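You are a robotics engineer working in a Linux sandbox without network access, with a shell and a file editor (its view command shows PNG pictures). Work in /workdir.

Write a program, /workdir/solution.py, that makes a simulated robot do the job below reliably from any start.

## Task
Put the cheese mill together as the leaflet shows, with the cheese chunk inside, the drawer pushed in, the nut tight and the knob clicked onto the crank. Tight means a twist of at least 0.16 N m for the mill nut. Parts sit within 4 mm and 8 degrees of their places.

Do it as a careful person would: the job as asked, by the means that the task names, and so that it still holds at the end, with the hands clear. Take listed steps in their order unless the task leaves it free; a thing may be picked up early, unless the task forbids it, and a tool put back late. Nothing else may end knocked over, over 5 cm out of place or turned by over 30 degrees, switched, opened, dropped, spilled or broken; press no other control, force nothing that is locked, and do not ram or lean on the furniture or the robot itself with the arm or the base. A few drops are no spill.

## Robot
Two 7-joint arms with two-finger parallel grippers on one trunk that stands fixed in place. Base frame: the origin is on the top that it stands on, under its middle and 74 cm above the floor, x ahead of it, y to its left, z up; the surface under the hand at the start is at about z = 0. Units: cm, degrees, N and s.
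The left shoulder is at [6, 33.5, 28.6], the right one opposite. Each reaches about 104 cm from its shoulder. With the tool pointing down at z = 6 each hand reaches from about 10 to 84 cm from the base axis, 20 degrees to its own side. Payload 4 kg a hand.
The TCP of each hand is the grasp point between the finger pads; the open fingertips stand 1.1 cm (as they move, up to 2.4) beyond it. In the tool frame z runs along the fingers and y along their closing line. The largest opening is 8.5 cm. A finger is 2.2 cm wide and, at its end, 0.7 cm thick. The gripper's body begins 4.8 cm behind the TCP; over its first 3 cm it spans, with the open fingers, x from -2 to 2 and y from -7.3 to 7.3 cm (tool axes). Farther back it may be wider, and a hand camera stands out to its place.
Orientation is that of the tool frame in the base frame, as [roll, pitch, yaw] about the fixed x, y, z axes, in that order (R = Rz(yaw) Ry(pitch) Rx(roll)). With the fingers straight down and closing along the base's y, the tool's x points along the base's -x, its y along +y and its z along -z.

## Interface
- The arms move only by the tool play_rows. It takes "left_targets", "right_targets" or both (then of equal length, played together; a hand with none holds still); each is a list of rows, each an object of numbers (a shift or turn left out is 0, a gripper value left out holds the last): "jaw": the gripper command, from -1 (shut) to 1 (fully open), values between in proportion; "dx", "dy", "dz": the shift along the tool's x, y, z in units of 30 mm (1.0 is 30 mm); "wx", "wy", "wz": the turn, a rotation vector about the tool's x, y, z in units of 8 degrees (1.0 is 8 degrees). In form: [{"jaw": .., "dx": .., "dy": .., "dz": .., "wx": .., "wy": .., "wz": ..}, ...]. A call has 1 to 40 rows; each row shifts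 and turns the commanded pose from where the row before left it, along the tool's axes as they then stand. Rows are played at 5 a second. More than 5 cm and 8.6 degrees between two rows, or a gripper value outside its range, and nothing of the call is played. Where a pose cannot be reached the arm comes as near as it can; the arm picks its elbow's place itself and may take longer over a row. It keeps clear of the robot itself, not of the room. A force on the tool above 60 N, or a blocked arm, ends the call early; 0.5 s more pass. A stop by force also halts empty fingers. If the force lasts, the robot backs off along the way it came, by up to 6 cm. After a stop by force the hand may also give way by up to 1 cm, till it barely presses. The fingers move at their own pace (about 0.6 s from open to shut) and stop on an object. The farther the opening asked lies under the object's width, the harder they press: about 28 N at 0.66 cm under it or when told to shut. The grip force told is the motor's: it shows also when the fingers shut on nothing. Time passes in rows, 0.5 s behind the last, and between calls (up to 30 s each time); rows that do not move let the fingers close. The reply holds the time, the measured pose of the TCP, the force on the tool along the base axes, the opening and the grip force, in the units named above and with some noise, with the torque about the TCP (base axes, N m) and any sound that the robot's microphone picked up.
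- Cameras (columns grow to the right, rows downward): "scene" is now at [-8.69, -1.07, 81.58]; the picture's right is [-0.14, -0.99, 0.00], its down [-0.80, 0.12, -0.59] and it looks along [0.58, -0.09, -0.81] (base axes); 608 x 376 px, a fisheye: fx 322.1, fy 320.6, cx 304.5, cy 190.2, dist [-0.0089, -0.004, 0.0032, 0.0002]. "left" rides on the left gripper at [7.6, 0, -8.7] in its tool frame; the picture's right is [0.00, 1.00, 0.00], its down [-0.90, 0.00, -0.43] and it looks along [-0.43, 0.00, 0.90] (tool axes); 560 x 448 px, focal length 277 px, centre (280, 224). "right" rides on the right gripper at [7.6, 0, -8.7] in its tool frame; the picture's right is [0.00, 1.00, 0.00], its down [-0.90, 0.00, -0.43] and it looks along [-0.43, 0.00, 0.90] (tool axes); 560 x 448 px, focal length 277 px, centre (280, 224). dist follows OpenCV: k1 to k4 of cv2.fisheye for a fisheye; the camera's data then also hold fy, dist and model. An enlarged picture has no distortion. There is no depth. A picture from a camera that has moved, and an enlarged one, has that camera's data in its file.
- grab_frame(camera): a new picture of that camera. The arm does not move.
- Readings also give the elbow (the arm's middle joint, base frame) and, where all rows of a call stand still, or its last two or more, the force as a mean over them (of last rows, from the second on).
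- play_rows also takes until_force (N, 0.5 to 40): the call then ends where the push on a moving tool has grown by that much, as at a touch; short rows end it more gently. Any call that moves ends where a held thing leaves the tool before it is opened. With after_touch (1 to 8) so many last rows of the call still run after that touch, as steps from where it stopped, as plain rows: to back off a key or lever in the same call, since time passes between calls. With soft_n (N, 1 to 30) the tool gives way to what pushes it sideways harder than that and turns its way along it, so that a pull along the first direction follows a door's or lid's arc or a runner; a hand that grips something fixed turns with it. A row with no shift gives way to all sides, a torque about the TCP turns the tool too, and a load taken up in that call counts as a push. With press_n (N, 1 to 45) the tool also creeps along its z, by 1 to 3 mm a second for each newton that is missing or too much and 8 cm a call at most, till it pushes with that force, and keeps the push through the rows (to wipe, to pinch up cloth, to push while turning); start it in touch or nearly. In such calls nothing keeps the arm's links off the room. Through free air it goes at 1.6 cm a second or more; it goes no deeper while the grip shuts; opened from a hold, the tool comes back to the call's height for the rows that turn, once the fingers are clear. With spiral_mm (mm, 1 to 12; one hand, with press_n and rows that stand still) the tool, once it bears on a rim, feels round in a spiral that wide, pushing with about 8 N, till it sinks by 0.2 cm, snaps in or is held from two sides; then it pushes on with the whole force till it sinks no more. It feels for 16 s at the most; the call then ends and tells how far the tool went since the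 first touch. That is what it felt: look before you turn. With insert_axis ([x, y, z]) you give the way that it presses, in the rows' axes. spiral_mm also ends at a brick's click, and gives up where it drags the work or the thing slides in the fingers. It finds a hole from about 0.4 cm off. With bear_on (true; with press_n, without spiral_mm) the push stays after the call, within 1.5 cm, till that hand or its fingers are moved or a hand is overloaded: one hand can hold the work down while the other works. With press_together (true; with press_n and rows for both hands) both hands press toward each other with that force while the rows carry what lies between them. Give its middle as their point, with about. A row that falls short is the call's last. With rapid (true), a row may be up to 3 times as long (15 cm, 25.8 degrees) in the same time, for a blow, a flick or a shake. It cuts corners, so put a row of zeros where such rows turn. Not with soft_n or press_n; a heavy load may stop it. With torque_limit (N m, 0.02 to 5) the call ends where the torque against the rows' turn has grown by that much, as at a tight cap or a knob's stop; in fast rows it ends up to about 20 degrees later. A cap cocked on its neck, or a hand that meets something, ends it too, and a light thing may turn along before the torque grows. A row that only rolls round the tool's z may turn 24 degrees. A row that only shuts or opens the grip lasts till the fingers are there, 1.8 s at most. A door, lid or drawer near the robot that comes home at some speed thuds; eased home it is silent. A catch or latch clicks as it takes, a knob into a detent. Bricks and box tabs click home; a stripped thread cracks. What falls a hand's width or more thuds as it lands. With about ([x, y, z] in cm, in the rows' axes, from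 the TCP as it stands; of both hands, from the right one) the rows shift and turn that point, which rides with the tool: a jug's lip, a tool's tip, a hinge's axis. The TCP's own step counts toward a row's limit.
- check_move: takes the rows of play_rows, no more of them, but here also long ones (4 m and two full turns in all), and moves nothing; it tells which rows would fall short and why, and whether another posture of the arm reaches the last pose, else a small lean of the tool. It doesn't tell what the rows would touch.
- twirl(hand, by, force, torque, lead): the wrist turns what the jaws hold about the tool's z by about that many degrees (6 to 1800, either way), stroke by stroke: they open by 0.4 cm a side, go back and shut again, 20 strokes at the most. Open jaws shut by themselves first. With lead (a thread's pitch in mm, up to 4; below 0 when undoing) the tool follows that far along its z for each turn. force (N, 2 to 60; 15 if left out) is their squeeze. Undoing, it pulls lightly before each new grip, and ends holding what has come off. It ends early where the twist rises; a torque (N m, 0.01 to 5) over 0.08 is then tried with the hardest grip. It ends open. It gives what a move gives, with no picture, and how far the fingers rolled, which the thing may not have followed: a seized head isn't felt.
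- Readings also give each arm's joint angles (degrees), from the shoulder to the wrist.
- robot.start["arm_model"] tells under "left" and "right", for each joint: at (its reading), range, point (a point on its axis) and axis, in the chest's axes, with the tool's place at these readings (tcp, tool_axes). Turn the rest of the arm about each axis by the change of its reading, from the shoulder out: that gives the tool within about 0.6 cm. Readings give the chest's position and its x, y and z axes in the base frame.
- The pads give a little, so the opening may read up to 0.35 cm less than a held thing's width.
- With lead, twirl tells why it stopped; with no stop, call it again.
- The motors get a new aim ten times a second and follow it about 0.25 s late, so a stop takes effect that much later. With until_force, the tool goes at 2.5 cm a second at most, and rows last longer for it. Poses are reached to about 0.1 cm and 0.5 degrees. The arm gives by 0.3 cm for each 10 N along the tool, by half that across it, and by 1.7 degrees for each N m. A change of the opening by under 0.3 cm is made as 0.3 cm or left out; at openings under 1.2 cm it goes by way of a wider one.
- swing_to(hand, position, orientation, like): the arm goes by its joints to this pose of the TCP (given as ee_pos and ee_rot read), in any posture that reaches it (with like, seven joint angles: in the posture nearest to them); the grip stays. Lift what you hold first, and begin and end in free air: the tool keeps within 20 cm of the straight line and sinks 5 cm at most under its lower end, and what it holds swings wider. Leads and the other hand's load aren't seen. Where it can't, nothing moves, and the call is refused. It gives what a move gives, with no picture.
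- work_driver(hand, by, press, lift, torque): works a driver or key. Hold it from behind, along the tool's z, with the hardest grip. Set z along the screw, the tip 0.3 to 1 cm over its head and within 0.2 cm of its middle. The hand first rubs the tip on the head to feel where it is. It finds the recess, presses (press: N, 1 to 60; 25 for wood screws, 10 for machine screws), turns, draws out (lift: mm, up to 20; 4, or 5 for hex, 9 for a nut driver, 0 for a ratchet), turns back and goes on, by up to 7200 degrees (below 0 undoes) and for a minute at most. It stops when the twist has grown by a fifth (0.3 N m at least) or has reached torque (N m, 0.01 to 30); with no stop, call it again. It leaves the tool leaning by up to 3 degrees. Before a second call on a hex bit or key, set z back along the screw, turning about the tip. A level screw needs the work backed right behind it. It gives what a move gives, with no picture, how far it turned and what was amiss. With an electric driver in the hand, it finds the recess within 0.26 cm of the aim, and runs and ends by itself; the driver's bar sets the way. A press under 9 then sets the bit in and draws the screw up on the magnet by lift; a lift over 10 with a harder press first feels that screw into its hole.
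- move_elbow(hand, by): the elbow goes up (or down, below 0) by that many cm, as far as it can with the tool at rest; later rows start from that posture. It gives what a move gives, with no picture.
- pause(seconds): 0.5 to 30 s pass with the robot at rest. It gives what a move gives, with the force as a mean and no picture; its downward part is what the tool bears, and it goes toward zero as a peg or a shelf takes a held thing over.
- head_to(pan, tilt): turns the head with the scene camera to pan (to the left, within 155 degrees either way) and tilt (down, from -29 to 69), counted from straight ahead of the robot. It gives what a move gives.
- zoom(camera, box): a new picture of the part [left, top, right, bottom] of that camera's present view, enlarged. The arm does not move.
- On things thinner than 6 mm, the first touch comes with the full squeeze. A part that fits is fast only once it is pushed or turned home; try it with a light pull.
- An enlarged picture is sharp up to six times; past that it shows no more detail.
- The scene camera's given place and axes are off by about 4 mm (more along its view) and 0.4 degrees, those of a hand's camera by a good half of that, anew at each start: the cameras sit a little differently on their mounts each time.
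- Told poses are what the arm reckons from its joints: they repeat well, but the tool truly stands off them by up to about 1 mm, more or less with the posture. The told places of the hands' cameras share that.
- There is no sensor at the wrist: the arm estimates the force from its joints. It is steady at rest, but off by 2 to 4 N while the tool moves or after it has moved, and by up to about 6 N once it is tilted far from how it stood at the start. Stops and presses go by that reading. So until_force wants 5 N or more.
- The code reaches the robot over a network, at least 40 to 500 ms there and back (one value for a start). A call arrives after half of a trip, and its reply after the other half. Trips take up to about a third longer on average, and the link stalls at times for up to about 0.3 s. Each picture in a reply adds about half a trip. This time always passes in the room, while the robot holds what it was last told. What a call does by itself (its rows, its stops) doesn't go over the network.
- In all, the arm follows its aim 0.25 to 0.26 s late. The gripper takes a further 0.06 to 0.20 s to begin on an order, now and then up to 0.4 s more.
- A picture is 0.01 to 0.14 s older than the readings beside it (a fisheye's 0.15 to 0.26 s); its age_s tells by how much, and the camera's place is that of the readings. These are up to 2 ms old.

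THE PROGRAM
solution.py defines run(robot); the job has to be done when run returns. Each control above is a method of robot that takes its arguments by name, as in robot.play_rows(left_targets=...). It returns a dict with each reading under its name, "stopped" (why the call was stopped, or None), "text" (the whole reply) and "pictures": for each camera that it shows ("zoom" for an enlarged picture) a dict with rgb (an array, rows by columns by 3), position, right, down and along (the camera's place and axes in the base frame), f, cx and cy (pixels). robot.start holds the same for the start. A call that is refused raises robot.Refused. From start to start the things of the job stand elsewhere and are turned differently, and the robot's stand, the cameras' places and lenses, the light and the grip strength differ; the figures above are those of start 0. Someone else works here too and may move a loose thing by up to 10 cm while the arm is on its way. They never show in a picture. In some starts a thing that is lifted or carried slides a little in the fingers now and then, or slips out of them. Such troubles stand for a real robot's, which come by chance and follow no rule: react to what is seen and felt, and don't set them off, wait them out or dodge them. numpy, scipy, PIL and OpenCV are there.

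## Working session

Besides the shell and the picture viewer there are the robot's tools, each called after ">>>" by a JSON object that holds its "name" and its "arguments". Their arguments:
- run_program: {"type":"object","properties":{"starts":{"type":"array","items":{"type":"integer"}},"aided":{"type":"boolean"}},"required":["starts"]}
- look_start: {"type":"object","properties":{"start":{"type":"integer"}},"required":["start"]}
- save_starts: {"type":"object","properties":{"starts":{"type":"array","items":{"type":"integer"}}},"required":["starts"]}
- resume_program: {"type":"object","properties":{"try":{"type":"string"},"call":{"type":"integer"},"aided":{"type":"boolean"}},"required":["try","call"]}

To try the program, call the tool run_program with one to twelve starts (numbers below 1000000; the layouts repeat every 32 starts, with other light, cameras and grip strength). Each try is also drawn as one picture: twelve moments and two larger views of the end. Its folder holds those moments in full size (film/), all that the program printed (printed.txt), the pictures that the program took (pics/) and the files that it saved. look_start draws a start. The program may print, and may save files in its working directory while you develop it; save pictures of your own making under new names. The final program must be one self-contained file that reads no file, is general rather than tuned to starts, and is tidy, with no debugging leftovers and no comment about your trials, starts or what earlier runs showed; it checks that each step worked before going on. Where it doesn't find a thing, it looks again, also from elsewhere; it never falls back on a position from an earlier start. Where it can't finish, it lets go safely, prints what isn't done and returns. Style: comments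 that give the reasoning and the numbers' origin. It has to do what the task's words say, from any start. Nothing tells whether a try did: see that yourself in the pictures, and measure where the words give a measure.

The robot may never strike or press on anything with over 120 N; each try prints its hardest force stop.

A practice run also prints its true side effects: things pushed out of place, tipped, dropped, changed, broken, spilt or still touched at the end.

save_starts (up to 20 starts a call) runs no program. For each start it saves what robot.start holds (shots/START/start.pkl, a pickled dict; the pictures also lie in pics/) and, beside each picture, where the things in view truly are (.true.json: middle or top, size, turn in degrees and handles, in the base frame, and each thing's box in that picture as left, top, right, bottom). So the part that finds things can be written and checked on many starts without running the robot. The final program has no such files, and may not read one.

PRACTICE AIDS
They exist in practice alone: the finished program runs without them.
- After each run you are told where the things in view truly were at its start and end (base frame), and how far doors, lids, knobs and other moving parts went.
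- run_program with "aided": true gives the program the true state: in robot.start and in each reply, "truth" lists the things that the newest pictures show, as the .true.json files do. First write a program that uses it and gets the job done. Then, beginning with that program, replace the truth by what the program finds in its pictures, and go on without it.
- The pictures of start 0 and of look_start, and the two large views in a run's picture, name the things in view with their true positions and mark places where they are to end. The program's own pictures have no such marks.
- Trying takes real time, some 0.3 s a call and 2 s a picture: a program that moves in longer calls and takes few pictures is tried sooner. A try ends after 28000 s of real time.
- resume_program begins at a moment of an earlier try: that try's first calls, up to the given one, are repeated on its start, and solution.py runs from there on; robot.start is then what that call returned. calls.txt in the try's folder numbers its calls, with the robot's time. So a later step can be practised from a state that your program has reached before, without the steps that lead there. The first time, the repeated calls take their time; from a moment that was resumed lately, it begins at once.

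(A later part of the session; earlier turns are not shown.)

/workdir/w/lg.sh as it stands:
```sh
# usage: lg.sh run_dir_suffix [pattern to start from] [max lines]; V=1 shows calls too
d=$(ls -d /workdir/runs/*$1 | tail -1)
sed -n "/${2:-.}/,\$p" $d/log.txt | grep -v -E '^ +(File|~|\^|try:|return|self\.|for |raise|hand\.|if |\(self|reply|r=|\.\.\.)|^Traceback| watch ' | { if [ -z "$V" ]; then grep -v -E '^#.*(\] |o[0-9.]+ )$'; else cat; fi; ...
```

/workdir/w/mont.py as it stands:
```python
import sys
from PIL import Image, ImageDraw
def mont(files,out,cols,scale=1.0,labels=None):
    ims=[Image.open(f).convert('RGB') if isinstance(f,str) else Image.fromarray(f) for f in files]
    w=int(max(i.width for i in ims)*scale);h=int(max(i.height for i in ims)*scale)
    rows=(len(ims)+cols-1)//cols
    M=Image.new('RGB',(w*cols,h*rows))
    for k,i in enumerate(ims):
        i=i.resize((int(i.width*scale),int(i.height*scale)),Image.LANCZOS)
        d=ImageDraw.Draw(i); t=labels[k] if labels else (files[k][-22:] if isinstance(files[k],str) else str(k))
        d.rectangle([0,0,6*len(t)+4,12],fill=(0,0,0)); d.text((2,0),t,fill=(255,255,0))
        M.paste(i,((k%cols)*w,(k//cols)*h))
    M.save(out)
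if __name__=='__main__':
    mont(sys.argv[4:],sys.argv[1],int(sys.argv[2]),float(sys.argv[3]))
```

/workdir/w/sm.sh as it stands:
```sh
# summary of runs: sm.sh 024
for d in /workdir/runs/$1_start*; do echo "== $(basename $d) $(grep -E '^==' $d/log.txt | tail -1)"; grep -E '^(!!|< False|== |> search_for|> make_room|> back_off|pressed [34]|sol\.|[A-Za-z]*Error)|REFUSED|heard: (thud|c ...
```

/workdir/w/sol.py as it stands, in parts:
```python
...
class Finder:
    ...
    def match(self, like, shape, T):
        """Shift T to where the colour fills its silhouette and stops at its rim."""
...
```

>>> {"name": "run_program", "arguments": {"starts": [1,3,4,5,8,10,13,17], "aided": true}}

```text
start 1: the program ran to its end; ended at 973 s after 450 calls; force stops 0; side effects: none; picture: runs/024_start1/film.png
truly, at the start (base frame, cm): mill drawer middle [14.1, -0.1, 1.7], turned 116.0 degrees; grating disc middle [28.3, 21.4, 0.8], turned 7.0 degrees; cheese chunk middle [9.6, 16.5, 1.7], turned 40.0 degrees; mill barrel middle [41.6, 17.5, 3.5], turned 94.0 degrees; press plate middle [43.2, 2.7, 3.3], turned -141.0 degrees; mill lid middle [42.1, -14.2, 1.3], turned -55.0 degrees; mill crank middle [27.7, -29.1, 0.9], turned 4.0 degrees; crank knob middle [31.4, -19.4, 1.3], turned 56.0 degrees; mill nut middle [24.3, -18.8, 0.7], turned -58.0 degrees; leaflet middle [61.0, 3.9, 13.3], turned -91.0 degrees
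truly, at the end (base frame, cm): mill drawer middle [31.5, 5.1, 2.7], turned -90.0 degrees; grating disc middle [33.0, 5.1, 6.6], turned -8.0 degrees; cheese chunk middle [32.9, 3.1, 7.7], turned -91.0 degrees; mill barrel middle [33.0, 5.0, 9.5], turned 111.0 degrees; press plate middle [33.0, 5.0, 12.7], turned -149.0 degrees; mill lid middle [33.0, 5.0, 13.7], turned -40.0 degrees; mill crank middle [33.0, 1.6, 15.9], turned -89.0 degrees; crank knob middle [33.1, -2.3, 17.0], turned -165.0 degrees; mill nut middle [33.0, 5.0, 16.8], turned -28.0 degrees
Trying again: the cheese slipped out of the fingers.

start 3: the program ran to its end; ended at 983 s after 463 calls; force stops 0; side effects: none; picture: runs/024_start3/film.png
truly, at the start (base frame, cm): mill drawer middle [28.7, 7.3, 1.7], turned 32.0 degrees; grating disc middle [10.7, 14.7, 0.8], turned 32.0 degrees; cheese chunk middle [24.8, 31.0, 1.7], turned 33.0 degrees; mill barrel middle [50.2, 20.8, 3.5], turned -73.0 degrees; press plate middle [34.4, -23.3, 3.3], turned 113.0 degrees; mill lid middle [31.4, -34.9, 1.3], turned 34.0 degrees; mill crank middle [15.5, -6.0, 0.9], turned 128.0 degrees; crank knob middle [18.0, -27.9, 1.3], turned 170.0 degrees; mill nut middle [21.7, -34.6, 0.7], turned 134.0 degrees; leaflet middle [52.1, -10.2, 13.3], turned -86.0 degrees
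truly, at the end (base frame, cm): mill drawer middle [31.5, -10.0, 2.7], turned -90.0 degrees; grating disc middle [33.0, -9.9, 6.6], turned -18.0 degrees; mill barrel middle [32.9, -10.0, 9.5], turned -116.0 degrees; press plate middle [33.0, -9.9, 12.7], turned 90.0 degrees; mill lid middle [33.0, -10.0, 13.7], turned 49.0 degrees; mill crank middle [7.9, -20.2, 1.2], turned -162.0 degrees; crank knob middle [18.0, -27.9, 1.3], turned 170.0 degrees; mill nut middle [21.7, -34.6, 0.7], turned 134.0 degrees
Trying again: the cheese slipped out of the fingers.
Trying again: the crank slipped out of the fingers.
Trying again: the crank slipped out of the fingers.
EXC Trouble('the crank could not be found')

start 4: the program ran to its end; ended at 817 s after 389 calls; force stops 0; side effects: none; picture: runs/024_start4/film.png
truly, at the start (base frame, cm): mill drawer middle [49.1, 19.5, 1.7], turned 78.0 degrees; grating disc middle [35.0, 26.9, 0.8], turned 98.0 degrees; cheese chunk middle [23.8, 1.2, 1.7], turned 97.0 degrees; mill barrel middle [40.2, 7.5, 3.5], turned 23.0 degrees; press plate middle [39.2, -27.7, 3.3], turned -122.0 degrees; mill lid middle [32.0, -50.0, 1.3], turned -142.0 degrees; mill crank middle [21.5, -38.3, 0.9], turned -140.0 degrees; crank knob middle [19.9, -11.6, 1.3], turned 164.0 degrees; mill nut middle [30.9, -24.0, 0.7], turned -168.0 degrees; leaflet middle [59.9, -8.2, 13.3], turned -92.0 degrees
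truly, at the end (base frame, cm): mill drawer middle [31.5, -10.0, 2.7], turned -90.0 degrees; grating disc middle [33.0, -10.0, 6.6], turned 93.0 degrees; cheese chunk middle [33.1, -12.0, 7.7], turned -90.0 degrees; mill barrel middle [33.0, -9.9, 9.5], turned 23.0 degrees; press plate middle [33.0, -10.0, 12.7], turned -91.0 degrees; mill lid middle [33.0, -9.9, 13.7], turned -97.0 degrees; mill crank middle [33.0, -13.3, 15.9], turned -91.0 degrees; crank knob middle [32.9, -17.3, 17.0], turned 112.0 degrees; mill nut middle [33.0, -10.0, 16.8], turned -153.0 degrees
Trying again: the knob slipped out of the fingers.

start 5: the program ran to its end; ended at 869 s after 380 calls; force stops 0; side effects: none; picture: runs/024_start5/film.png
truly, at the start (base frame, cm): mill drawer middle [19.9, 2.4, 1.7], turned -36.0 degrees; grating disc middle [24.9, 22.3, 0.8], turned 119.0 degrees; cheese chunk middle [38.3, -12.4, 1.7], turned -159.0 degrees; mill barrel middle [31.9, -0.1, 3.5], turned -128.0 degrees; press plate middle [38.6, -37.8, 3.3], turned -93.0 degrees; mill lid middle [29.4, -50.8, 1.3], turned -34.0 degrees; mill crank middle [1.2, -15.2, 0.9], turned 97.0 degrees; crank knob middle [12.0, -20.3, 1.3], turned 155.0 degrees; mill nut middle [28.5, -28.6, 0.7], turned 106.0 degrees; leaflet middle [55.2, -11.4, 13.3], turned -90.0 degrees
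truly, at the end (base frame, cm): mill drawer middle [26.5, -15.0, 2.7], turned -90.0 degrees; grating disc middle [27.9, -15.0, 6.6], turned 104.0 degrees; cheese chunk middle [28.0, -17.1, 7.7], turned -90.0 degrees; mill barrel middle [28.0, -15.1, 9.5], turned -176.0 degrees; press plate middle [28.0, -15.0, 12.7], turned -89.0 degrees; mill lid middle [28.0, -15.0, 13.7], turned -74.0 degrees; mill crank middle [28.0, -18.4, 15.9], turned -89.0 degrees; crank knob middle [28.1, -22.3, 17.0], turned -36.0 degrees; mill nut middle [28.0, -15.0, 16.8], turned 114.0 degrees

start 8: the program ran to its end; ended at 800 s after 383 calls; force stops 0; side effects: none; picture: runs/024_start8/film.png
truly, at the start (base frame, cm): mill drawer middle [54.7, 19.3, 1.7], turned -160.0 degrees; grating disc middle [64.7, 16.7, 0.8], turned 88.0 degrees; cheese chunk middle [65.0, -14.6, 1.7], turned 166.0 degrees; mill barrel middle [76.5, -7.9, 3.5], turned -11.0 degrees; press plate middle [26.0, -14.9, 3.3], turned -147.0 degrees; mill lid middle [38.3, 14.2, 1.3], turned -33.0 degrees; mill crank middle [44.0, -5.7, 0.9], turned -173.0 degrees; crank knob middle [36.1, -13.0, 1.3], turned 5.0 degrees; mill nut middle [46.3, -14.5, 0.7], turned 137.0 degrees; leaflet middle [60.7, -30.7, 13.3], turned 177.0 degrees
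truly, at the end (base frame, cm): grating disc middle [59.9, -3.0, 6.6], turned 66.0 degrees; cheese chunk middle [58.0, -3.0, 7.7], turned -180.0 degrees; mill barrel middle [59.9, -3.0, 9.5], turned -8.0 degrees; press plate middle [60.0, -3.0, 12.7], turned -121.0 degrees; mill lid middle [59.9, -3.0, 13.7], turned -68.0 degrees; mill crank middle [56.7, -2.9, 15.9], turned 179.0 degrees; crank knob middle [52.7, -2.9, 17.0], turned -137.0 degrees; mill nut middle [60.0, -3.0, 16.8], turned 152.0 degrees
Trying again: the lid slipped out of the fingers.

start 10: the program ran to its end; ended at 893 s after 428 calls; force stops 0; side effects: none; picture: runs/024_start10/film.png
truly, at the start (base frame, cm): mill drawer middle [62.7, 13.4, 1.7], turned 42.0 degrees; grating disc middle [100.6, -6.5, 0.8], turned 87.0 degrees; cheese chunk middle [74.0, -12.3, 1.7], turned -47.0 degrees; mill barrel middle [75.7, 2.5, 3.5], turned 165.0 degrees; press plate middle [43.4, 6.7, 3.3], turned 129.0 degrees; mill lid middle [31.1, -7.5, 1.3], turned -82.0 degrees; mill crank middle [43.6, -10.9, 0.9], turned 6.0 degrees; crank knob middle [31.2, 13.8, 1.3], turned -135.0 degrees; mill nut middle [48.1, -2.8, 0.7], turned 126.0 degrees; leaflet middle [60.7, -30.8, 13.3], turned -177.0 degrees
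truly, at the end (base frame, cm): mill drawer middle [60.0, -1.5, 2.7], turned -180.0 degrees; grating disc middle [60.0, -3.0, 6.6], turned 56.0 degrees; cheese chunk middle [58.0, -3.0, 7.7], turned -180.0 degrees; mill barrel middle [60.0, -3.0, 9.5], turned 165.0 degrees; press plate middle [60.0, -3.0, 12.7], turned 121.0 degrees; mill lid middle [60.1, -3.1, 13.7], turned -81.0 degrees; mill crank middle [56.7, -3.0, 15.9], turned -180.0 degrees; crank knob middle [52.8, -3.1, 17.0], turned -151.0 degrees; mill nut middle [60.0, -3.0, 16.8], turned -177.0 degrees

start 13: the program ran to its end; ended at 1066 s after 518 calls; force stops 0; side effects: none; picture: runs/024_start13/film.png
truly, at the start (base frame, cm): mill drawer middle [35.3, 21.2, 1.7], turned -50.0 degrees; grating disc middle [24.1, 3.5, 0.8], turned -134.0 degrees; cheese chunk middle [8.9, 15.0, 1.7], turned 62.0 degrees; mill barrel middle [38.0, 9.5, 3.5], turned -86.0 degrees; press plate middle [24.9, -22.4, 3.3], turned -18.0 degrees; mill lid middle [33.2, -33.5, 1.3], turned -9.0 degrees; mill crank middle [14.0, -19.1, 0.9], turned -177.0 degrees; mill nut middle [49.1, -46.6, 0.7], turned 53.0 degrees; leaflet middle [59.0, -10.3, 13.3], turned -90.0 degrees
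truly, at the end (base frame, cm): mill drawer middle [31.5, -10.0, 2.7], turned -90.0 degrees; grating disc middle [33.0, -10.0, 6.6], turned -83.0 degrees; cheese chunk middle [32.9, -12.1, 7.7], turned -89.0 degrees; mill barrel middle [33.1, -10.0, 9.5], turned -85.0 degrees; press plate middle [33.0, -10.0, 12.7], turned -30.0 degrees; mill lid middle [33.1, -10.0, 13.7], turned 10.0 degrees; mill crank middle [33.0, -13.3, 15.9], turned -90.0 degrees; crank knob middle [33.0, -17.3, 17.0], turned 22.0 degrees; mill nut middle [33.0, -10.0, 16.8], turned 118.0 degrees

start 17: the program ran to its end; ended at 641 s after 302 calls; force stops 0; side effects: none; picture: runs/024_start17/film.png
truly, at the start (base frame, cm): mill drawer middle [42.5, -4.7, 1.7], turned -169.0 degrees; grating disc middle [13.8, 15.1, 0.8], turned 16.0 degrees; cheese chunk middle [21.3, 24.4, 1.7], turned 177.0 degrees; mill barrel middle [41.9, 32.2, 3.5], turned 171.0 degrees; press plate middle [12.5, -21.6, 3.3], turned -116.0 degrees; mill lid middle [29.0, -21.1, 1.3], turned 148.0 degrees; mill crank middle [10.8, -0.7, 0.9], turned -61.0 degrees; crank knob middle [32.2, -11.1, 1.3], turned 149.0 degrees; mill nut middle [26.3, -35.5, 0.7], turned -102.0 degrees; leaflet middle [60.8, -6.9, 13.3], turned -90.0 degrees
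truly, at the end (base frame, cm): mill drawer middle [31.5, 0.0, 2.7], turned -90.0 degrees; grating disc middle [33.0, 0.0, 6.6], turned -9.0 degrees; cheese chunk middle [33.0, -1.9, 7.7], turned -90.0 degrees; mill barrel middle [63.0, 19.0, 3.7], turned 90.0 degrees; press plate middle [12.5, -21.6, 3.3], turned -116.0 degrees; mill lid middle [29.0, -21.1, 1.3], turned 148.0 degrees; mill crank middle [10.8, -0.7, 0.9], turned -61.0 degrees; crank knob middle [32.2, -11.1, 1.3], turned 149.0 degrees; mill nut middle [26.3, -35.5, 0.7], turned -102.0 degrees
Trying again: the barrel slipped out of the fingers.
Trying again: the barrel slipped out of the fingers.
EXC Trouble('the barrel could not be brought to its place')
```

```bash
cd /workdir; sh w/sm.sh 024; for s in 1 3 4 8 17; do echo "--- $s"; grep -E '^#' runs/024_start$s/log.txt | grep -B3 -E 'left the tool|thud' | sed -E 's/ q\[[^]]*\]//; s/-0\.0+( |\])/0\1/g' | cut -c1-210; done
```

```text
== 024_start1 == end at call 449 cpu 74
[drawer][disc][cheese]< False;> back_off right;!! take : the cheese slipped out of the fingers;> back_off right;> search_for cheese ;< False;> back_off right;< False;> back_off right;< False;> back_off right;[barrel][plate][lid][crank]< False;> back_off right;> make_room crank;> search_for crank;> back_off right;[nut][knob]> back_off left;[end]> back_off left;> back_off right;
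== 024_start10 == end at call 427 cpu 65
[drawer][disc][cheese]< False;> back_off right;[barrel][plate][lid][crank][nut]> back_off left;[knob]#383 REFUSED;> back_off left;[end]> back_off left;> back_off right;
== 024_start13 == end at call 517 cpu 98
[drawer]< False;> back_off left;< False;> back_off right;< False;> back_off left;[disc][cheese][barrel][plate][lid][crank][nut][knob]> search_for knob;< False;> back_off left;> back_off right;> back_off left;[end]> back_off left;> back_off right;
== 024_start17 == barrel at call 138 cpu 33
[drawer]> back_off right;[disc][cheese][barrel]!! take : the barrel slipped out of the fingers;> back_off right;> search_for barrel ;#176 heard: thud;!! insert : the barrel slipped out of the fingers;> back_off left;> search_for barrel ;> make_room barrel;> search_for barrel;> back_off left;> make_room barrel;> search_for barrel;> back_off left;> make_room barrel;> search_for barrel;> back_off left;> make_room barrel;> search_for barrel;> back_off left;> make_room barrel;> search_for barrel;> back_off left;> make_room barrel;> search_for barrel;> back_off left;> make_room barrel;> search_for barrel;> back_off left;> make_room barrel;> search_for barrel;> back_off left;> make_room barrel;> search_for barrel;> back_off left;> make_room barrel;> search_for barrel;!! fit : the barrel could not be brought to its place;sol.Trouble: the barrel could not be brought to its place;> back_off left;> back_off right;
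== 024_start3 == crank at call 267 cpu 43
[drawer][disc][cheese]#127 heard: thud;!! insert : the cheese slipped out of the fingers;> back_off left;> search_for cheese ;[barrel][plate][lid][crank]!! take : the crank slipped out of the fingers;> back_off left;> search_for crank ;#310 heard: thud;!! take : the crank slipped out of the fingers;> back_off left;> search_for crank ;< False;> search_for crank;< False;!! fit : the crank could not be found;sol.Trouble: the crank could not be found;> back_off left;> back_off right;
== 024_start4 == end at call 388 cpu 54
[drawer][disc][cheese][barrel][plate][lid][crank][nut][knob]#320 REFUSED;!! set_down : the knob slipped out of the fingers;> back_off right;> search_for knob ;> back_off left;[end]> back_off left;> back_off right;
== 024_start5 == end at call 378 cpu 54
[drawer]< False;> back_off left;[disc][cheese][barrel][plate]< False;> back_off left;[lid][crank][nut][knob]#327 REFUSED;> back_off right;[end]> back_off left;> back_off right;
== 024_start8 == end at call 382 cpu 57
[drawer]< False;> back_off left;< False;> back_off left;[disc][cheese]< False;> back_off right;[barrel][plate][lid]!! take : the lid slipped out of the fingers;> back_off left;> search_for lid ;[crank][nut][knob]> back_off right;[end]> back_off left;> back_off right;
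--- 1
#104 t242 r 7r {'until_force': 9} [9.72 16.64 3.61] [-179.9 -10.1 -139.4] F[2 -0 2] o5.4 
#105 t243 r jaw-1.00  [9.72 16.65 3.65] [-179.9 -10.0 -139.4] F[2 -0 2] o4.12 
#106 t245 r 4r  [9.71 16.62 6.98] [-179.9 -10.0 -139.4] F[0 2 1] o3.97 
#107 t246 r 6r  [9.70 16.70 7.45] [-180.0 -9.9 -139.4] F[0 1 1] o0.0 stopped in row 1 (right hand): the held thing left the tool; the commanded pose is now the measured one
--- 3
#124 t286 l jaw-1.00  [25.51 31.25 3.61] [-180.0 20.2 33.8] F[-3 -1 2] o4.11 
#125 t287 l 4r  [25.44 31.33 6.74] [-179.9 20.1 33.8] F[-2 2 -3] o4.11 
#126 t289 l 6r  [25.46 31.28 17.75] [-180.0 20.1 33.8] F[-2 0 -1] o4.11 
#127 t292 l swing_to  [39.11 16.23 20.87] [-180.0 20.1 -26.8] F[-0 1 -0] o0.0 heard: thud | stopped (left hand): the held thing left the tool; the commanded pose is now the measured one
--
#276 t543 l 6r {'until_force': 9} [9.47 -16.00 2.40] [-180.0 0.2 -104.3] F[-0 2 -0] o4.11 
#277 t544 l 1r  [9.33 -16.11 2.42] [-180.0 0.2 -104.4] F[-0 2 -1] o4.11 
#278 t546 l jaw-1.00  [9.34 -16.13 2.42] [180.0 0.1 -103.8] F[-0 1 -0] o2.73 
#279 t548 l 3r  [9.35 -16.05 5.47] [180.0 0.1 -103.8] F[-1 -1 0] o0.0 stopped in row 3 (left hand): the held thing left the tool; the commanded pose is now the measured one
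--
#307 t606 l 7r {'until_force': 9} [9.70 -16.14 2.44] [179.9 0.2 -111.1] F[-2 1 1] o4.17 
#308 t608 l jaw-1.00  [9.69 -16.11 2.42] [179.9 0.2 -111.1] F[-2 2 1] o2.73 
#309 t609 l 3r  [9.72 -16.17 5.51] [180.0 0.2 -111.0] F[-2 1 -1] o2.73 
#310 t612 l 6r  [9.72 -16.04 16.40] [179.9 0.2 -111.1] F[-2 1 -0] o0.0 heard: thud | stopped in row 6 (left hand): the held thing left the tool; the commanded pose is now the measured one
--- 4
#318 t702 r 4r  [8.86 -17.03 5.54] [-180.0 -60.0 -133.5] F[1 -2 -0] o2.48 
#319 t703 r 6r  [8.92 -16.98 16.38] [-180.0 -60.0 -133.5] F[1 -3 -1] o2.48 
#320 swing_to REFUSED it found no way there; nothing moved
#321 t707 r swing_to  [14.58 -11.36 13.31] [-146.6 -2.2 161.7] F[1 -2 1] o0.0 stopped (right hand): the held thing left the tool; the commanded pose is now the measured one
--- 8
#224 t399 l 5r {'until_force': 9} [38.51 14.67 3.88] [179.8 -34.9 -104.8] F[-2 0 -2] o6.07 
#225 t400 l 1r  [38.50 14.58 3.85] [179.9 -34.9 -104.9] F[-2 0 -1] o6.07 
#226 t402 l jaw-1.00  [38.49 14.58 3.84] [179.7 -34.9 -104.8] F[-2 0 -1] o4.66 
#227 t403 l 3r  [38.47 14.65 6.03] [179.8 -34.8 -104.9] F[-1 0 -3] o3.29 stopped in row 3 (left hand): the held thing left the tool; the commanded pose is now the measured one
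--- 17
#148 t312 r 1r  [41.60 32.14 6.53] [-179.9 -34.9 -0.3] F[-2 4 0] o8.5 
#149 t313 r jaw-1.00  [41.60 32.14 6.50] [-179.9 -35.0 -0.3] F[-2 2 1] o7.33 
#150 t315 r 4r  [41.65 32.19 10.27] [-179.9 -34.9 -0.4] F[-4 -0 -1] o7.33 
#151 t317 r 6r  [41.62 32.18 16.46] [179.9 -34.9 -0.2] F[-5 1 0] o0.0 stopped in row 4 (right hand): the held thing left the tool; the commanded pose is now the measured one
--
#173 t362 l jaw-1.00  [42.50 34.43 6.52] [-180.0 -34.8 119.2] F[-2 -1 2] o7.41 
#174 t364 l 4r  [42.41 34.42 10.19] [-180.0 -34.8 119.3] F[-1 -1 -1] o7.41 
#175 t366 l 6r  [42.47 34.45 20.46] [-180.0 -34.8 119.2] F[-0 1 -1] o7.41 
#176 t368 l swing_to  [47.97 18.36 26.08] [169.5 -32.5 97.6] F[-3 -5 2] o1.01 heard: thud | stopped (left hand): the held thing left the tool; the commanded pose is now the measured one
```

```bash
cd /workdir; W=150 sh w/lg.sh 024_start3 '^#310' 42 | grep -v 'sup 0.[0-3]'; ls runs/024_start3/*identify_crank.jpg | tail -40 | head -3; ls runs/024_start3/pics | tail -30 | grep png | tr '\n' ' '
```

```text
#310 t612 l 6r  [9.72 -16.04 16.40] [179.9 0.2 -111.1] F[-2 1 -0] o0.0 heard: thud | stopped in row 6 (left hand): the held thing left the tool; the c
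!! Trouble in take : the crank slipped out of the fingers
> back_off left
> search_for crank 
> identify crank 
< False
> identify crank 
< False
> identify crank 
< False
< False
> search_for crank
> see_at_mill crank
> identify crank 
< False
< False
!! Trouble in fit : the crank could not be found
    hand = self.move(name)
runs/024_start3/fit083_identify_crank.jpg
runs/024_start3/fit084_identify_crank.jpg
runs/024_start3/fit085_identify_crank.jpg
456_zoom.png 461_zoom.png 465_zoom.png 468_left.png 471_left.png 474_left.png 478_right.png 482_right.png 486_right.png 490_right.png 494_right.png 499_left.png 503_right.png 507_right.png 512_right.png 
```

```bash
cd /workdir; grep -E 'identify crank sup' runs/024_start3/log.txt | sort -k5 -r | head -8 | cut -c1-130; f=$(sed -n '/^#310/,$p' runs/024_start3/log.txt | grep -m1 -o -E 'fit[0-9]+ identify' | tr -dc 0-9); echo $f; sed -n '/^#310/,$p' runs/024_start3/log.txt | grep -E 'identify' | head -14 | cut -c1-130; ls runs/024_start3/pics | grep png | awk -F_ '$1>365 && $1<400' | tr '\n' ' '; python3 w/mont.py /tmp/m.png 3 0.75 runs/024_start3/fit$(printf %03d $f)_*.jpg runs/024_start3/fit$(printf %03d $((f+1)))_*.jpg runs/024_start3/fit$(printf %03d $((f+3)))_*.jpg
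```

```text
   fit86 identify crank sup 0.85 seen 1.00 [9.73 -16.08 -0.11] [-1.2 -0.6 -141.0] moved [-0.05 -0.03 -0.12] 1.4deg
   fit84 identify crank sup 0.85 seen 1.00 [9.73 -16.08 -0.11] [-1.2 -0.6 -141.0] moved [-0.03 0.05 -0.11] 1.4deg
   fit83 identify crank sup 0.82 seen 1.00 [9.76 -16.08 -0.05] [-0.0 -0.0 -141.1] moved [-0.00 0.04 -0.04] 0.0deg
   fit85 identify crank sup 0.81 seen 1.00 [9.76 -16.08 -0.04] [-0.0 -0.0 -141.1] moved [-0.02 -0.03 -0.05] 0.1deg
   fit88 identify crank sup 0.79 seen 1.00 [9.76 -16.09 0.92] [177.4 -0.5 -140.7] moved [-0.00 0.06 -0.25] 6.1deg
   fit90 identify crank sup 0.79 seen 1.00 [9.76 -16.09 0.92] [177.4 -0.4 -140.7] moved [-0.06 -0.06 -0.24] 6.1deg
   fit87 identify crank sup 0.60 seen 1.00 [9.77 -16.09 1.09] [180.0 -6.0 -140.4] moved [0.01 0.06 -0.08] 0.0deg
   fit89 identify crank sup 0.60 seen 1.00 [9.77 -16.08 1.08] [180.0 -6.0 -140.4] moved [-0.05 -0.05 -0.08] 0.0deg

> identify crank 
> identify crank 
> identify crank 
> identify crank 
367_zoom.png 372_zoom.png 373_zoom.png 374_zoom.png 378_left.png 382_left.png 388_zoom.png 391_zoom.png 395_zoom.png 398_zoom.png Traceback (most recent call last):
  File "/workdir/w/mont.py", line 15, in <module>
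    mont(sys.argv[4:],sys.argv[1],int(sys.argv[2]),float(sys.argv[3]))
    ~~~~^^^^^^^^^^^^^^^^^^^^^^^^^^^^^^^^^^^^^^^^^^^^^^^^^^^^^^^^^^^^^^
  File "/workdir/w/mont.py", line 4, in mont
    ims=[Image.open(f).convert('RGB') if isinstance(f,str) else Image.fromarray(f) for f in files]
         ~~~~~~~~~~^^^
    fp = builtins.open(filename, "rb")
FileNotFoundError: [Errno 2] No such file or directory: 'runs/024_start3/fit000_*.jpg'
```

View /tmp/m.png

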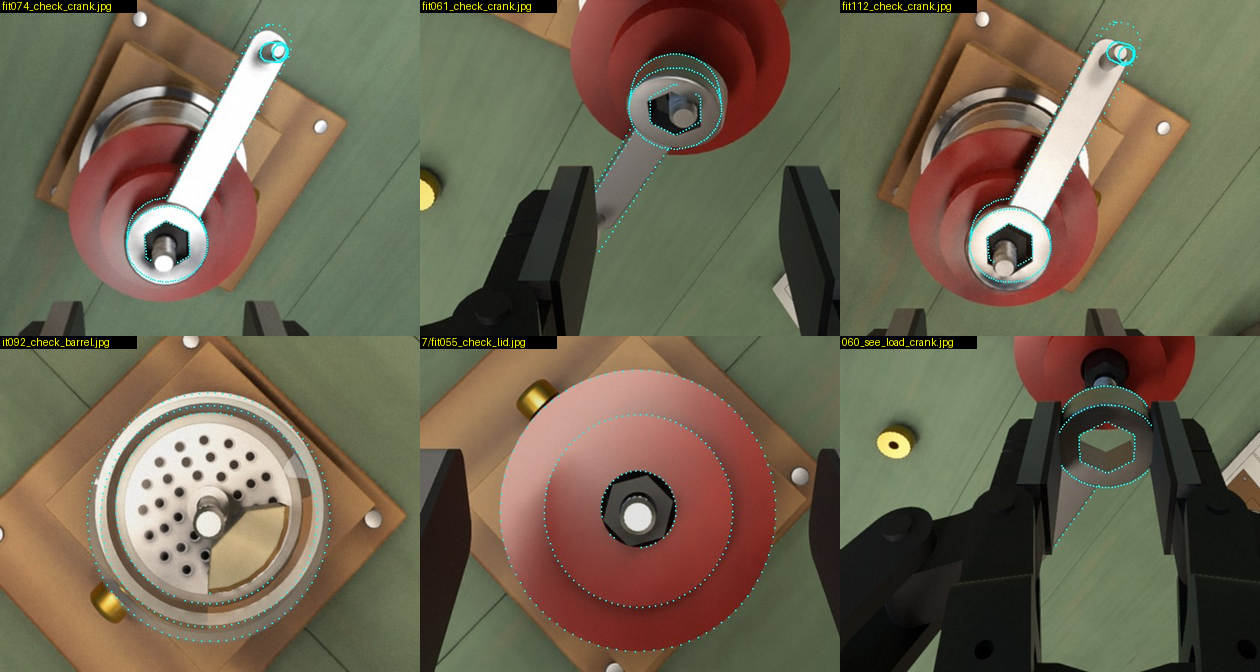

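```bash
cd /workdir/runs/024_start3/pics; ls | grep png | awk -F_ '$1>310 && $1<345' | tr '\n' ' '; fs=$(ls | grep png | awk -F_ '$1>310' | head -6); python3 /workdir/w/mont.py /tmp/m.png 3 0.75 $fs
```

```text
311_zoom.png 314_zoom.png 333_left.png 336_zoom.png 340_zoom.png 343_left.png 344_zoom.png 
```

View /tmp/m.png

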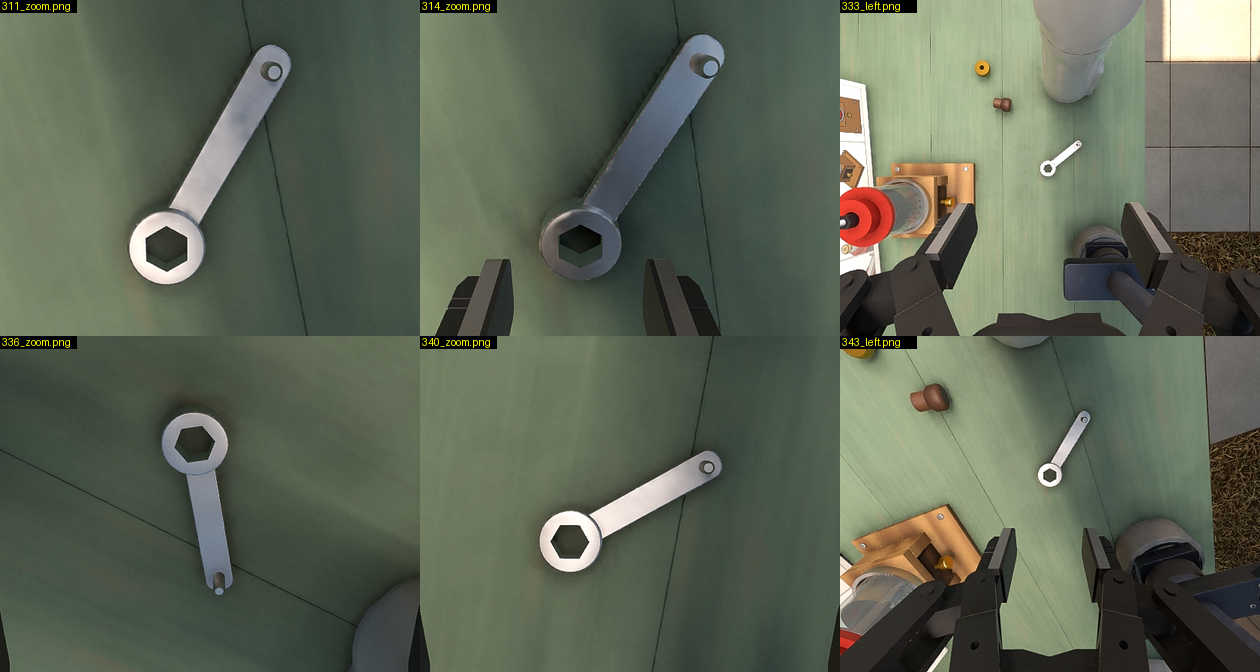

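```bash
cd /workdir/runs/024_start3/pics; ls | grep png | awk -F_ '$1>345 && $1<400' | tr '\n' ' '; fs=$(ls | grep png | awk -F_ '$1>350' | head -6); python3 /workdir/w/mont.py /tmp/m.png 3 0.75 $fs
```

```text
347_zoom.png 361_left.png 364_zoom.png 367_zoom.png 372_zoom.png 373_zoom.png 374_zoom.png 378_left.png 382_left.png 388_zoom.png 391_zoom.png 395_zoom.png 398_zoom.png 
```

View /tmp/m.png

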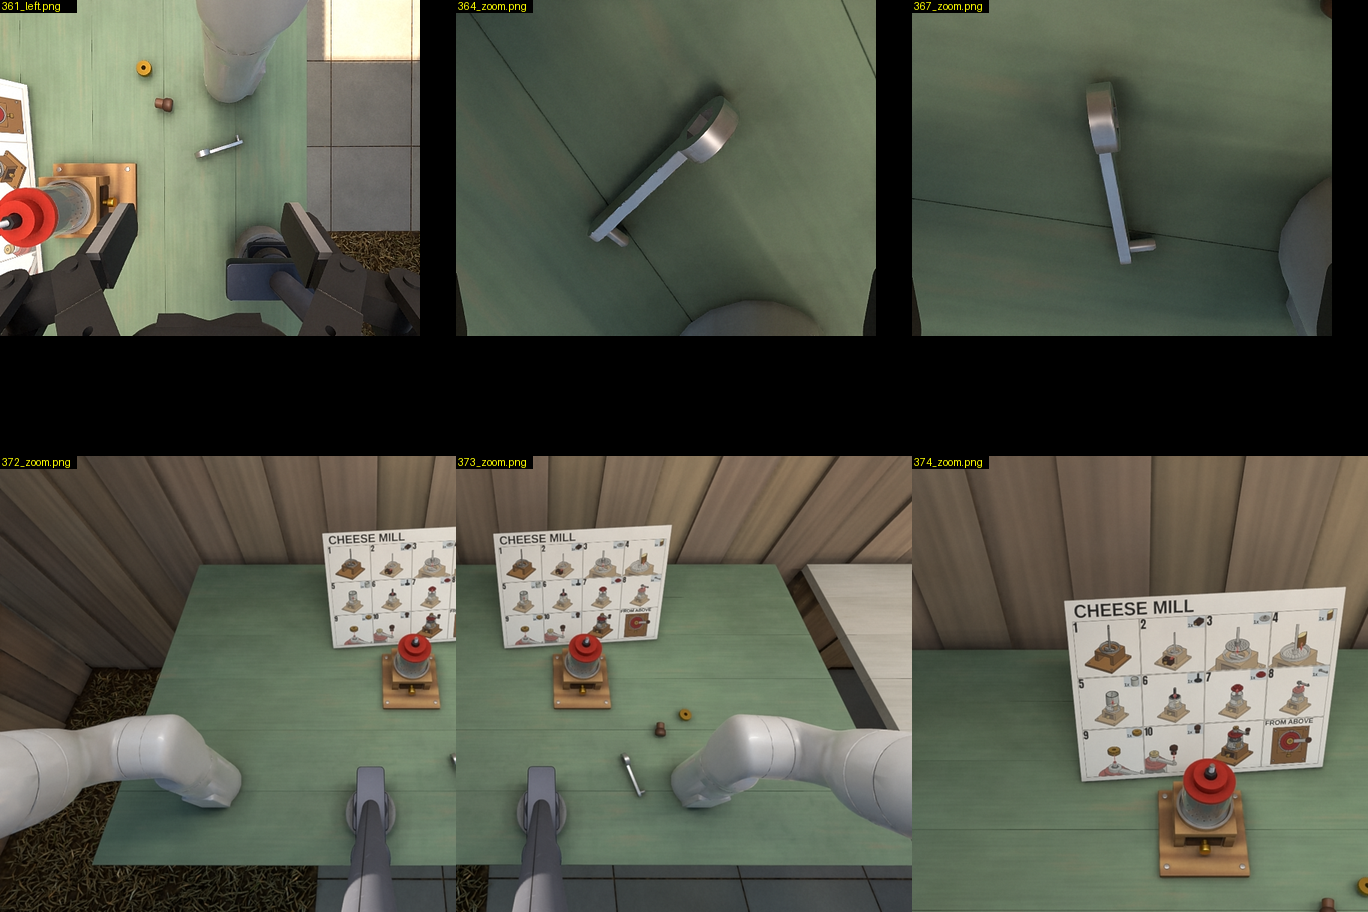

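```bash
cd /workdir; python3 - <<'EOF'
import re,glob,numpy as np
for f in sorted(glob.glob('runs/02[234]_*/log.txt')):
    out=[]
    for l in open(f):
        m=re.match(r'\s+fit(\d+) see_load (\w+) sup (\S+) .*moved \[(.*?)\] (\S+)deg(?: err\[(.*)\])?',l)
        if m:
            d=np.array(m[4].split(),float)
            if np.linalg.norm(d)>.28 or float(m[5])>4: out.append(f'{m[2]}{d.tolist()} {m[5]}deg s{m[3]} err[{m[6]}]')
    print(f[5:-8],'; '.join(out))
EOF
grep -E 'identify barrel sup 0.[5-9]' runs/024_start17/log.txt | tail -3 | cut -c1-130; fs=$(ls runs/024_start17/*identify_barrel.jpg | tail -2); python3 w/mont.py /tmp/m.png 3 0.75 $fs runs/024_start17/pics/$(ls runs/024_start17/pics | grep -E '(left|right).png' | tail -1)
```

```text
022_start0 knob[0.04, 0.03, -0.15] 4.3deg s0.82 err[0.21 -0.17 0.17]
022_start1 
022_start2 knob[-0.01, -0.03, 0.12] 6.5deg s0.90 err[0.24 0.06 -0.02]
022_start7 crank[-0.03, 0.1, 0.14] 5.3deg s0.89 err[-0.07 0.34 0.04]
023_start0 knob[0.09, -0.03, -0.01] 4.5deg s0.81 err[0.19 -0.18 0.12]
023_start15 knob[0.01, -0.01, 0.15] 5.8deg s0.88 err[0.11 0.18 0.08]
023_start7 knob[0.02, 0.0, 0.21] 7.6deg s0.72 err[0.05 0.29 0.05]
023_start9 disc[-0.07, -0.0, -0.31] 1.5deg s0.99 err[-0.04 -0.07 -0.15]; cheese[-0.24, -0.01, -1.09] 5.5deg s0.96 err[-0.04 -0.05 -1.05]
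024_start1 plate[0.02, 0.01, -0.59] 0.4deg s0.98 err[-0.04 0.04 -0.09]
024_start10 
024_start13 
024_start17 
024_start3 barrel[0.01, 0.02, -0.33] 0.9deg s0.49 err[0.02 -0.01 0.01]; barrel[0.42, -0.07, -0.4] 4.0deg s0.82 err[0.26 -0.16 -0.15]
024_start4 drawer[0.09, 0.02, -0.41] 0.8deg s0.67 err[-0.08 0.01 -0.06]
024_start5 barrel[0.03, 0.06, -1.14] 5.4deg s0.73 err[0.08 0.00 -0.22]; lid[0.06, 0.13, -0.75] 1.1deg s0.99 err[-0.01 -0.01 0.05]
024_start8 plate[-0.45, 0.24, -0.31] 4.7deg s0.87 err[-0.02 -0.01 -0.15]
   fit96 identify barrel sup 0.61 seen 1.00 [59.55 18.94 3.56] [-91.0 88.8 -91.2] moved [0.05 -0.02 -0.09] 1.2deg
   fit97 identify barrel sup 0.60 seen 1.00 [66.53 18.93 3.58] [173.4 90.0 -6.8] moved [0.04 -0.00 -0.06] 0.0deg
   fit98 identify barrel sup 0.61 seen 1.00 [66.55 18.92 3.55] [88.9 88.8 -91.3] moved [0.05 -0.01 -0.09] 1.2deg
```

View /tmp/m.png

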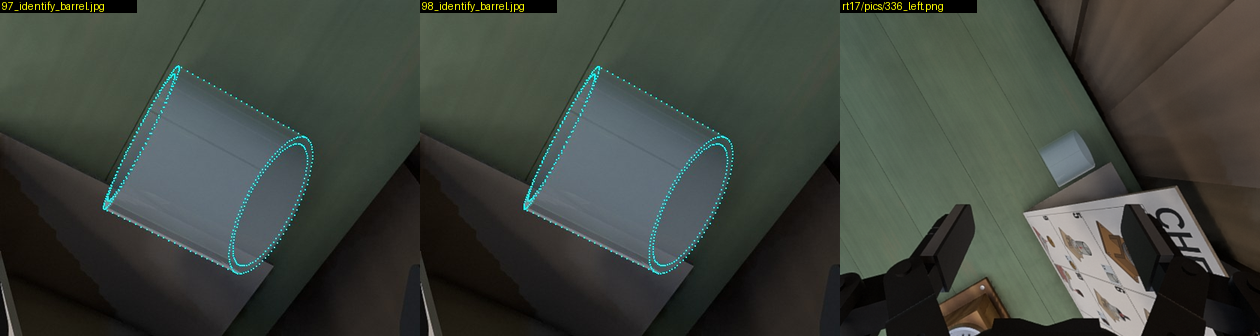

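```bash
cd /workdir; for s in 1 13 8 5 10; do echo "--- $s"; awk '/^> take/{buf=$0; n=0; next} /^< False/{if(buf!="")print buf; buf=""} /^> |^== /{buf=""} buf!="" && (/inspect/ || /stopped/ || /jaw-1/ || (/watch/ && $3==part)){buf=buf"\n"$0}' runs/024_start$s/log.txt | sed -E 's/-0\.0+( |\])/0\1/g; s/ seen [0-9.]+//' | cut -c1-170; done
```

```text
--- 1
> take cheese right w4.1 tilt 10 slant 0 seat True
   fit31 inspect cheese sup 0.94 [9.58 16.55 0.02] [0.0 0 40.1] moved [0.04 0.03 0.02] 0.2deg err[-0.02 0.05 0.02]
> take cheese right w4.1 tilt 10 slant 0 seat True
   fit44 inspect cheese sup 0.92 [9.57 16.51 -0.02] [0.0 -0.1 18.2] moved [0.10 0.00 0.01] 179.2deg err[-0.03 0.01 -0.02]
   fit45 inspect cheese sup 0.07 [10.10 16.44 -0.02] [0.0 -0.1 25.8] moved [0.53 -0.07 0] 7.6deg err[5.80 -1.07 -0.02]
> take cheese right w4.1 tilt 10 slant 0 seat True
> take cheese right w4.1 tilt -10 slant 0 seat True
   fit48 inspect cheese sup 0.97 [4.33 17.49 0.01] [0 0 20.1] moved [0.09 0.03 0.02] 1.1deg err[0.03 -0.01 0.01]
> take crank right w2.85 tilt 20 slant 0 seat True
   fit119 inspect crank sup 0.97 [32.41 5.82 0.00] [0.0 0 -82.6] moved [-0.68 0.84 -15.54] 17.0deg err[-0.27 1.07 -14.75]
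--- 13
> take drawer left w5.8 tilt 0 slant 0 seat True
   fit15 inspect drawer sup 0.76 [36.26 21.81 -0.05] [0.0 0.0 -139.4] moved [0.02 0.01 -0.05] 0.0deg err[0.19 -0.05 -0.07]
> take drawer right w5.8 tilt 0 slant 0 seat True
   fit27 inspect drawer sup 0.68 [23.57 21.34 -0.04] [0.0 0 -0.1] moved [0.07 0.02 -0.03] 0.7deg err[1.99 -0.06 -0.06]
> take drawer left w5.8 tilt 35 slant 0 seat True
   fit31 inspect drawer sup 0.76 [23.69 21.34 -0.04] [0 0 179.7] moved [0.02 0.06 0.01] 0.2deg err[0.07 -0.05 -0.06]
--- 8
> take disc left w1.6 tilt 20 slant 0 seat False
   fit14 inspect disc sup 0.98 [64.77 16.67 -0.06] [0 0.0 0.5] moved [-0.01 0 -0.05] 0.0deg err[0.07 -0.03 -0.06]
   fit15 inspect disc sup 0.12 [64.49 16.50 -0.06] [0 0.0 0.5] moved [-0.28 -0.16 0] 0.0deg err[-3.51 5.00 -0.06]
> take disc left w1.6 tilt 20 slant 0 seat False
> take cheese right w4.1 tilt 10 slant 0 seat True
   fit42 inspect cheese sup 0.97 [64.89 -14.69 0.02] [0.0 0.0 165.4] moved [-0.05 0.00 0.02] 0.3deg err[-0.11 -0.09 0.02]
--- 5
> take drawer left w5.8 tilt 0 slant 0 seat True
   fit25 inspect drawer sup 0.77 [20.48 3.24 -0.09] [0 0.0 -125.8] moved [-0.04 -0.05 -0.08] 0.1deg err[-0.02 0.01 -0.11]
> take plate left w1.5 tilt 35 slant 0 seat True
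   fit61 inspect plate sup 0.89 [38.63 -37.85 -0.03] [0.0 0.0 -33.0] moved [0.00 0 -0.02] 3.0deg err[0.03 -0.05 -0.03]
--- 10
> take cheese right w4.1 tilt 20 slant 0 seat True
   fit32 inspect cheese sup 0.91 [74.01 -12.36 0.01] [0 0.0 -46.5] moved [0.07 0.02 0.01] 0.8deg err[0.01 -0.06 0.01]
```

```bash
cd /workdir; W=150 sh w/lg.sh 024_start1 '> fit crank' 48 | grep -v 'sup 0.[0-3]' | head -36; grep -E 'watch drawer' runs/024_start13/log.txt | cut -c1-150; python3 w/mont.py /tmp/m.png 3 0.75 runs/024_start13/fit027*.jpg runs/024_start13/fit031*.jpg $(ls runs/024_start1/fit*check_crank.jpg | sed -n '2p;4p;12p;20p')
```

```text
> fit crank
> take crank left w2.85 tilt 0 slant 0 seat True
   fit90 inspect crank sup 0.75 seen 1.00 [24.45 -29.27 -0.05] [0.0 0 4.6] moved [-0.01 0 -0.05] 0.2deg err[0.02 0.09 0]
   fit91 inspect crank sup 0.87 seen 1.00 [24.47 -29.30 -0.09] [0.0 0 4.7] moved [0.02 -0.02 -0.04] 0.0deg err[0.04 0.07 -0.04]
> insert left
   fit92 see_seat spindle sup 0.98 seen 0.66 [32.98 5.13 0.03] [0 -0.1 -179.8] moved [0.00 0.13 0.01] 0.0deg
   fit93 see_load crank sup 0.79 seen 0.86 [32.91 5.05 18.67] [-0.1 1.2 -90.8] moved [-0.06 -0.04 -0.04] 1.4deg err[-0.04 0.05 -0.15]
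crank left [ 0.02  0.04 -0.04]
> confirm left crank
> see_at_mill crank left
   fit94 check crank sup 0.45 seen 0.98 [33.16 4.95 15.05] [0.4 1.4 -92.6] moved [0.15 -0.04 0.08] 3.2deg err[-0.09 0.15 0.22]
   fit95 check crank sup 0.61 seen 0.99 [33.17 5.05 15.43] [3.5 11.0 -91.1] moved [0.15 0.06 0.21] 6.4deg err[-0.05 0.15 0.03]
   fit96 check crank sup 0.56 seen 0.99 [33.11 4.98 15.51] [1.3 9.8 -90.3] moved [0.09 -0.01 0.54] 9.9deg err[-0.03 0.09 0.19]
   fit97 check crank sup 0.67 seen 0.99 [33.10 5.07 15.54] [1.1 14.8 -90.2] moved [0.08 0.08 0.33] 8.9deg err[-0.03 0.15 -0.08]
   fit98 check crank sup 0.42 seen 0.98 [33.06 5.13 15.21] [1.4 7.3 -89.9] moved [0.04 -0.12 0.24] 7.4deg err[-0.06 0.25 0.03]
   fit107 check crank sup 0.54 seen 0.99 [33.11 4.99 15.53] [1.2 10.3 -90.3] moved [0.09 0 0.56] 10.4deg err[-0.03 0.09 0.18]
   fit108 check crank sup 0.76 seen 0.99 [33.09 5.08 15.54] [0.2 15.2 -90.2] moved [0.07 0.08 0.32] 9.2deg err[-0.03 0.16 -0.10]
> take crank right w2.85 tilt 20 slant 0 seat True
   fit119 inspect crank sup 0.97 seen 0.10 [32.41 5.82 0] [0.0 0 -82.6] moved [-0.68 0.84 -15.54] 17.0deg err[-0.27 1.07 -14.75]
< False
> back_off right
> make_room crank
> search_for crank
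> see_at_mill crank
   fit120 check crank sup 0.42 seen 0.84 [33.03 4.98 14.89] [-0.1 1.5 -89.1] moved [0.01 -0.01 -0.07] 1.6deg err[-0.02 0.18 0.06]
   fit121 check crank sup 0.56 seen 1.00 [33.00 5.00 15.16] [1.4 7.6 -88.5] moved [-0.02 0.01 -0.06] 2.5deg err[-0.04 0.13 -0.03]
   fit123 check crank sup 0.80 seen 0.99 [33.05 4.93 15.52] [0.6 13.8 -89.6] moved [0.04 -0.06 0.31] 7.8deg err[-0.03 0.02 -0.03]
   fit124 check crank sup 0.47 seen 0.82 [32.49 4.89 14.51] [-0.4 2.8 -83.4] moved [0.04 -0.05 -0.46] 4.5deg err[-0.22 0.09 -0.41]
   fit13 watch drawer sup 0.70 seen 1.00 [36.24 21.80 0.00] [0.0 0.0 -139.4] moved [-0.60 -0.35 0.00] 0.1deg err[0.17 -0.06 -0.02]
   fit16 watch drawer sup 0.79 seen 1.00 [36.12 21.75 -0.06] [0.0 0.0 -139.4] moved [-0.15 -0.07 -0.01] 0.0deg err[0.04 -0.12 -0.08]
   fit24 watch drawer sup 0.79 seen 1.00 [23.50 21.32 -0.01] [0.0 -0.0 0.7] moved [-0.07 -0.07 -0.01] 179.3deg err[1.92 -0.07 -0.03]
   fit28 watch drawer sup 0.84 seen 1.00 [23.68 21.29 -0.05] [0.0 -0.0 179.4] moved [0.11 -0.05 -0.01] 179.5deg err[0.06 -0.10 -0.07]
   fit32 watch drawer sup 0.83 seen 1.00 [23.51 21.32 -0.04] [-0.0 -0.0 -179.7] moved [-0.18 -0.02 -0.01] 0.6deg err[-0.11 -0.09 -0.06]
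```

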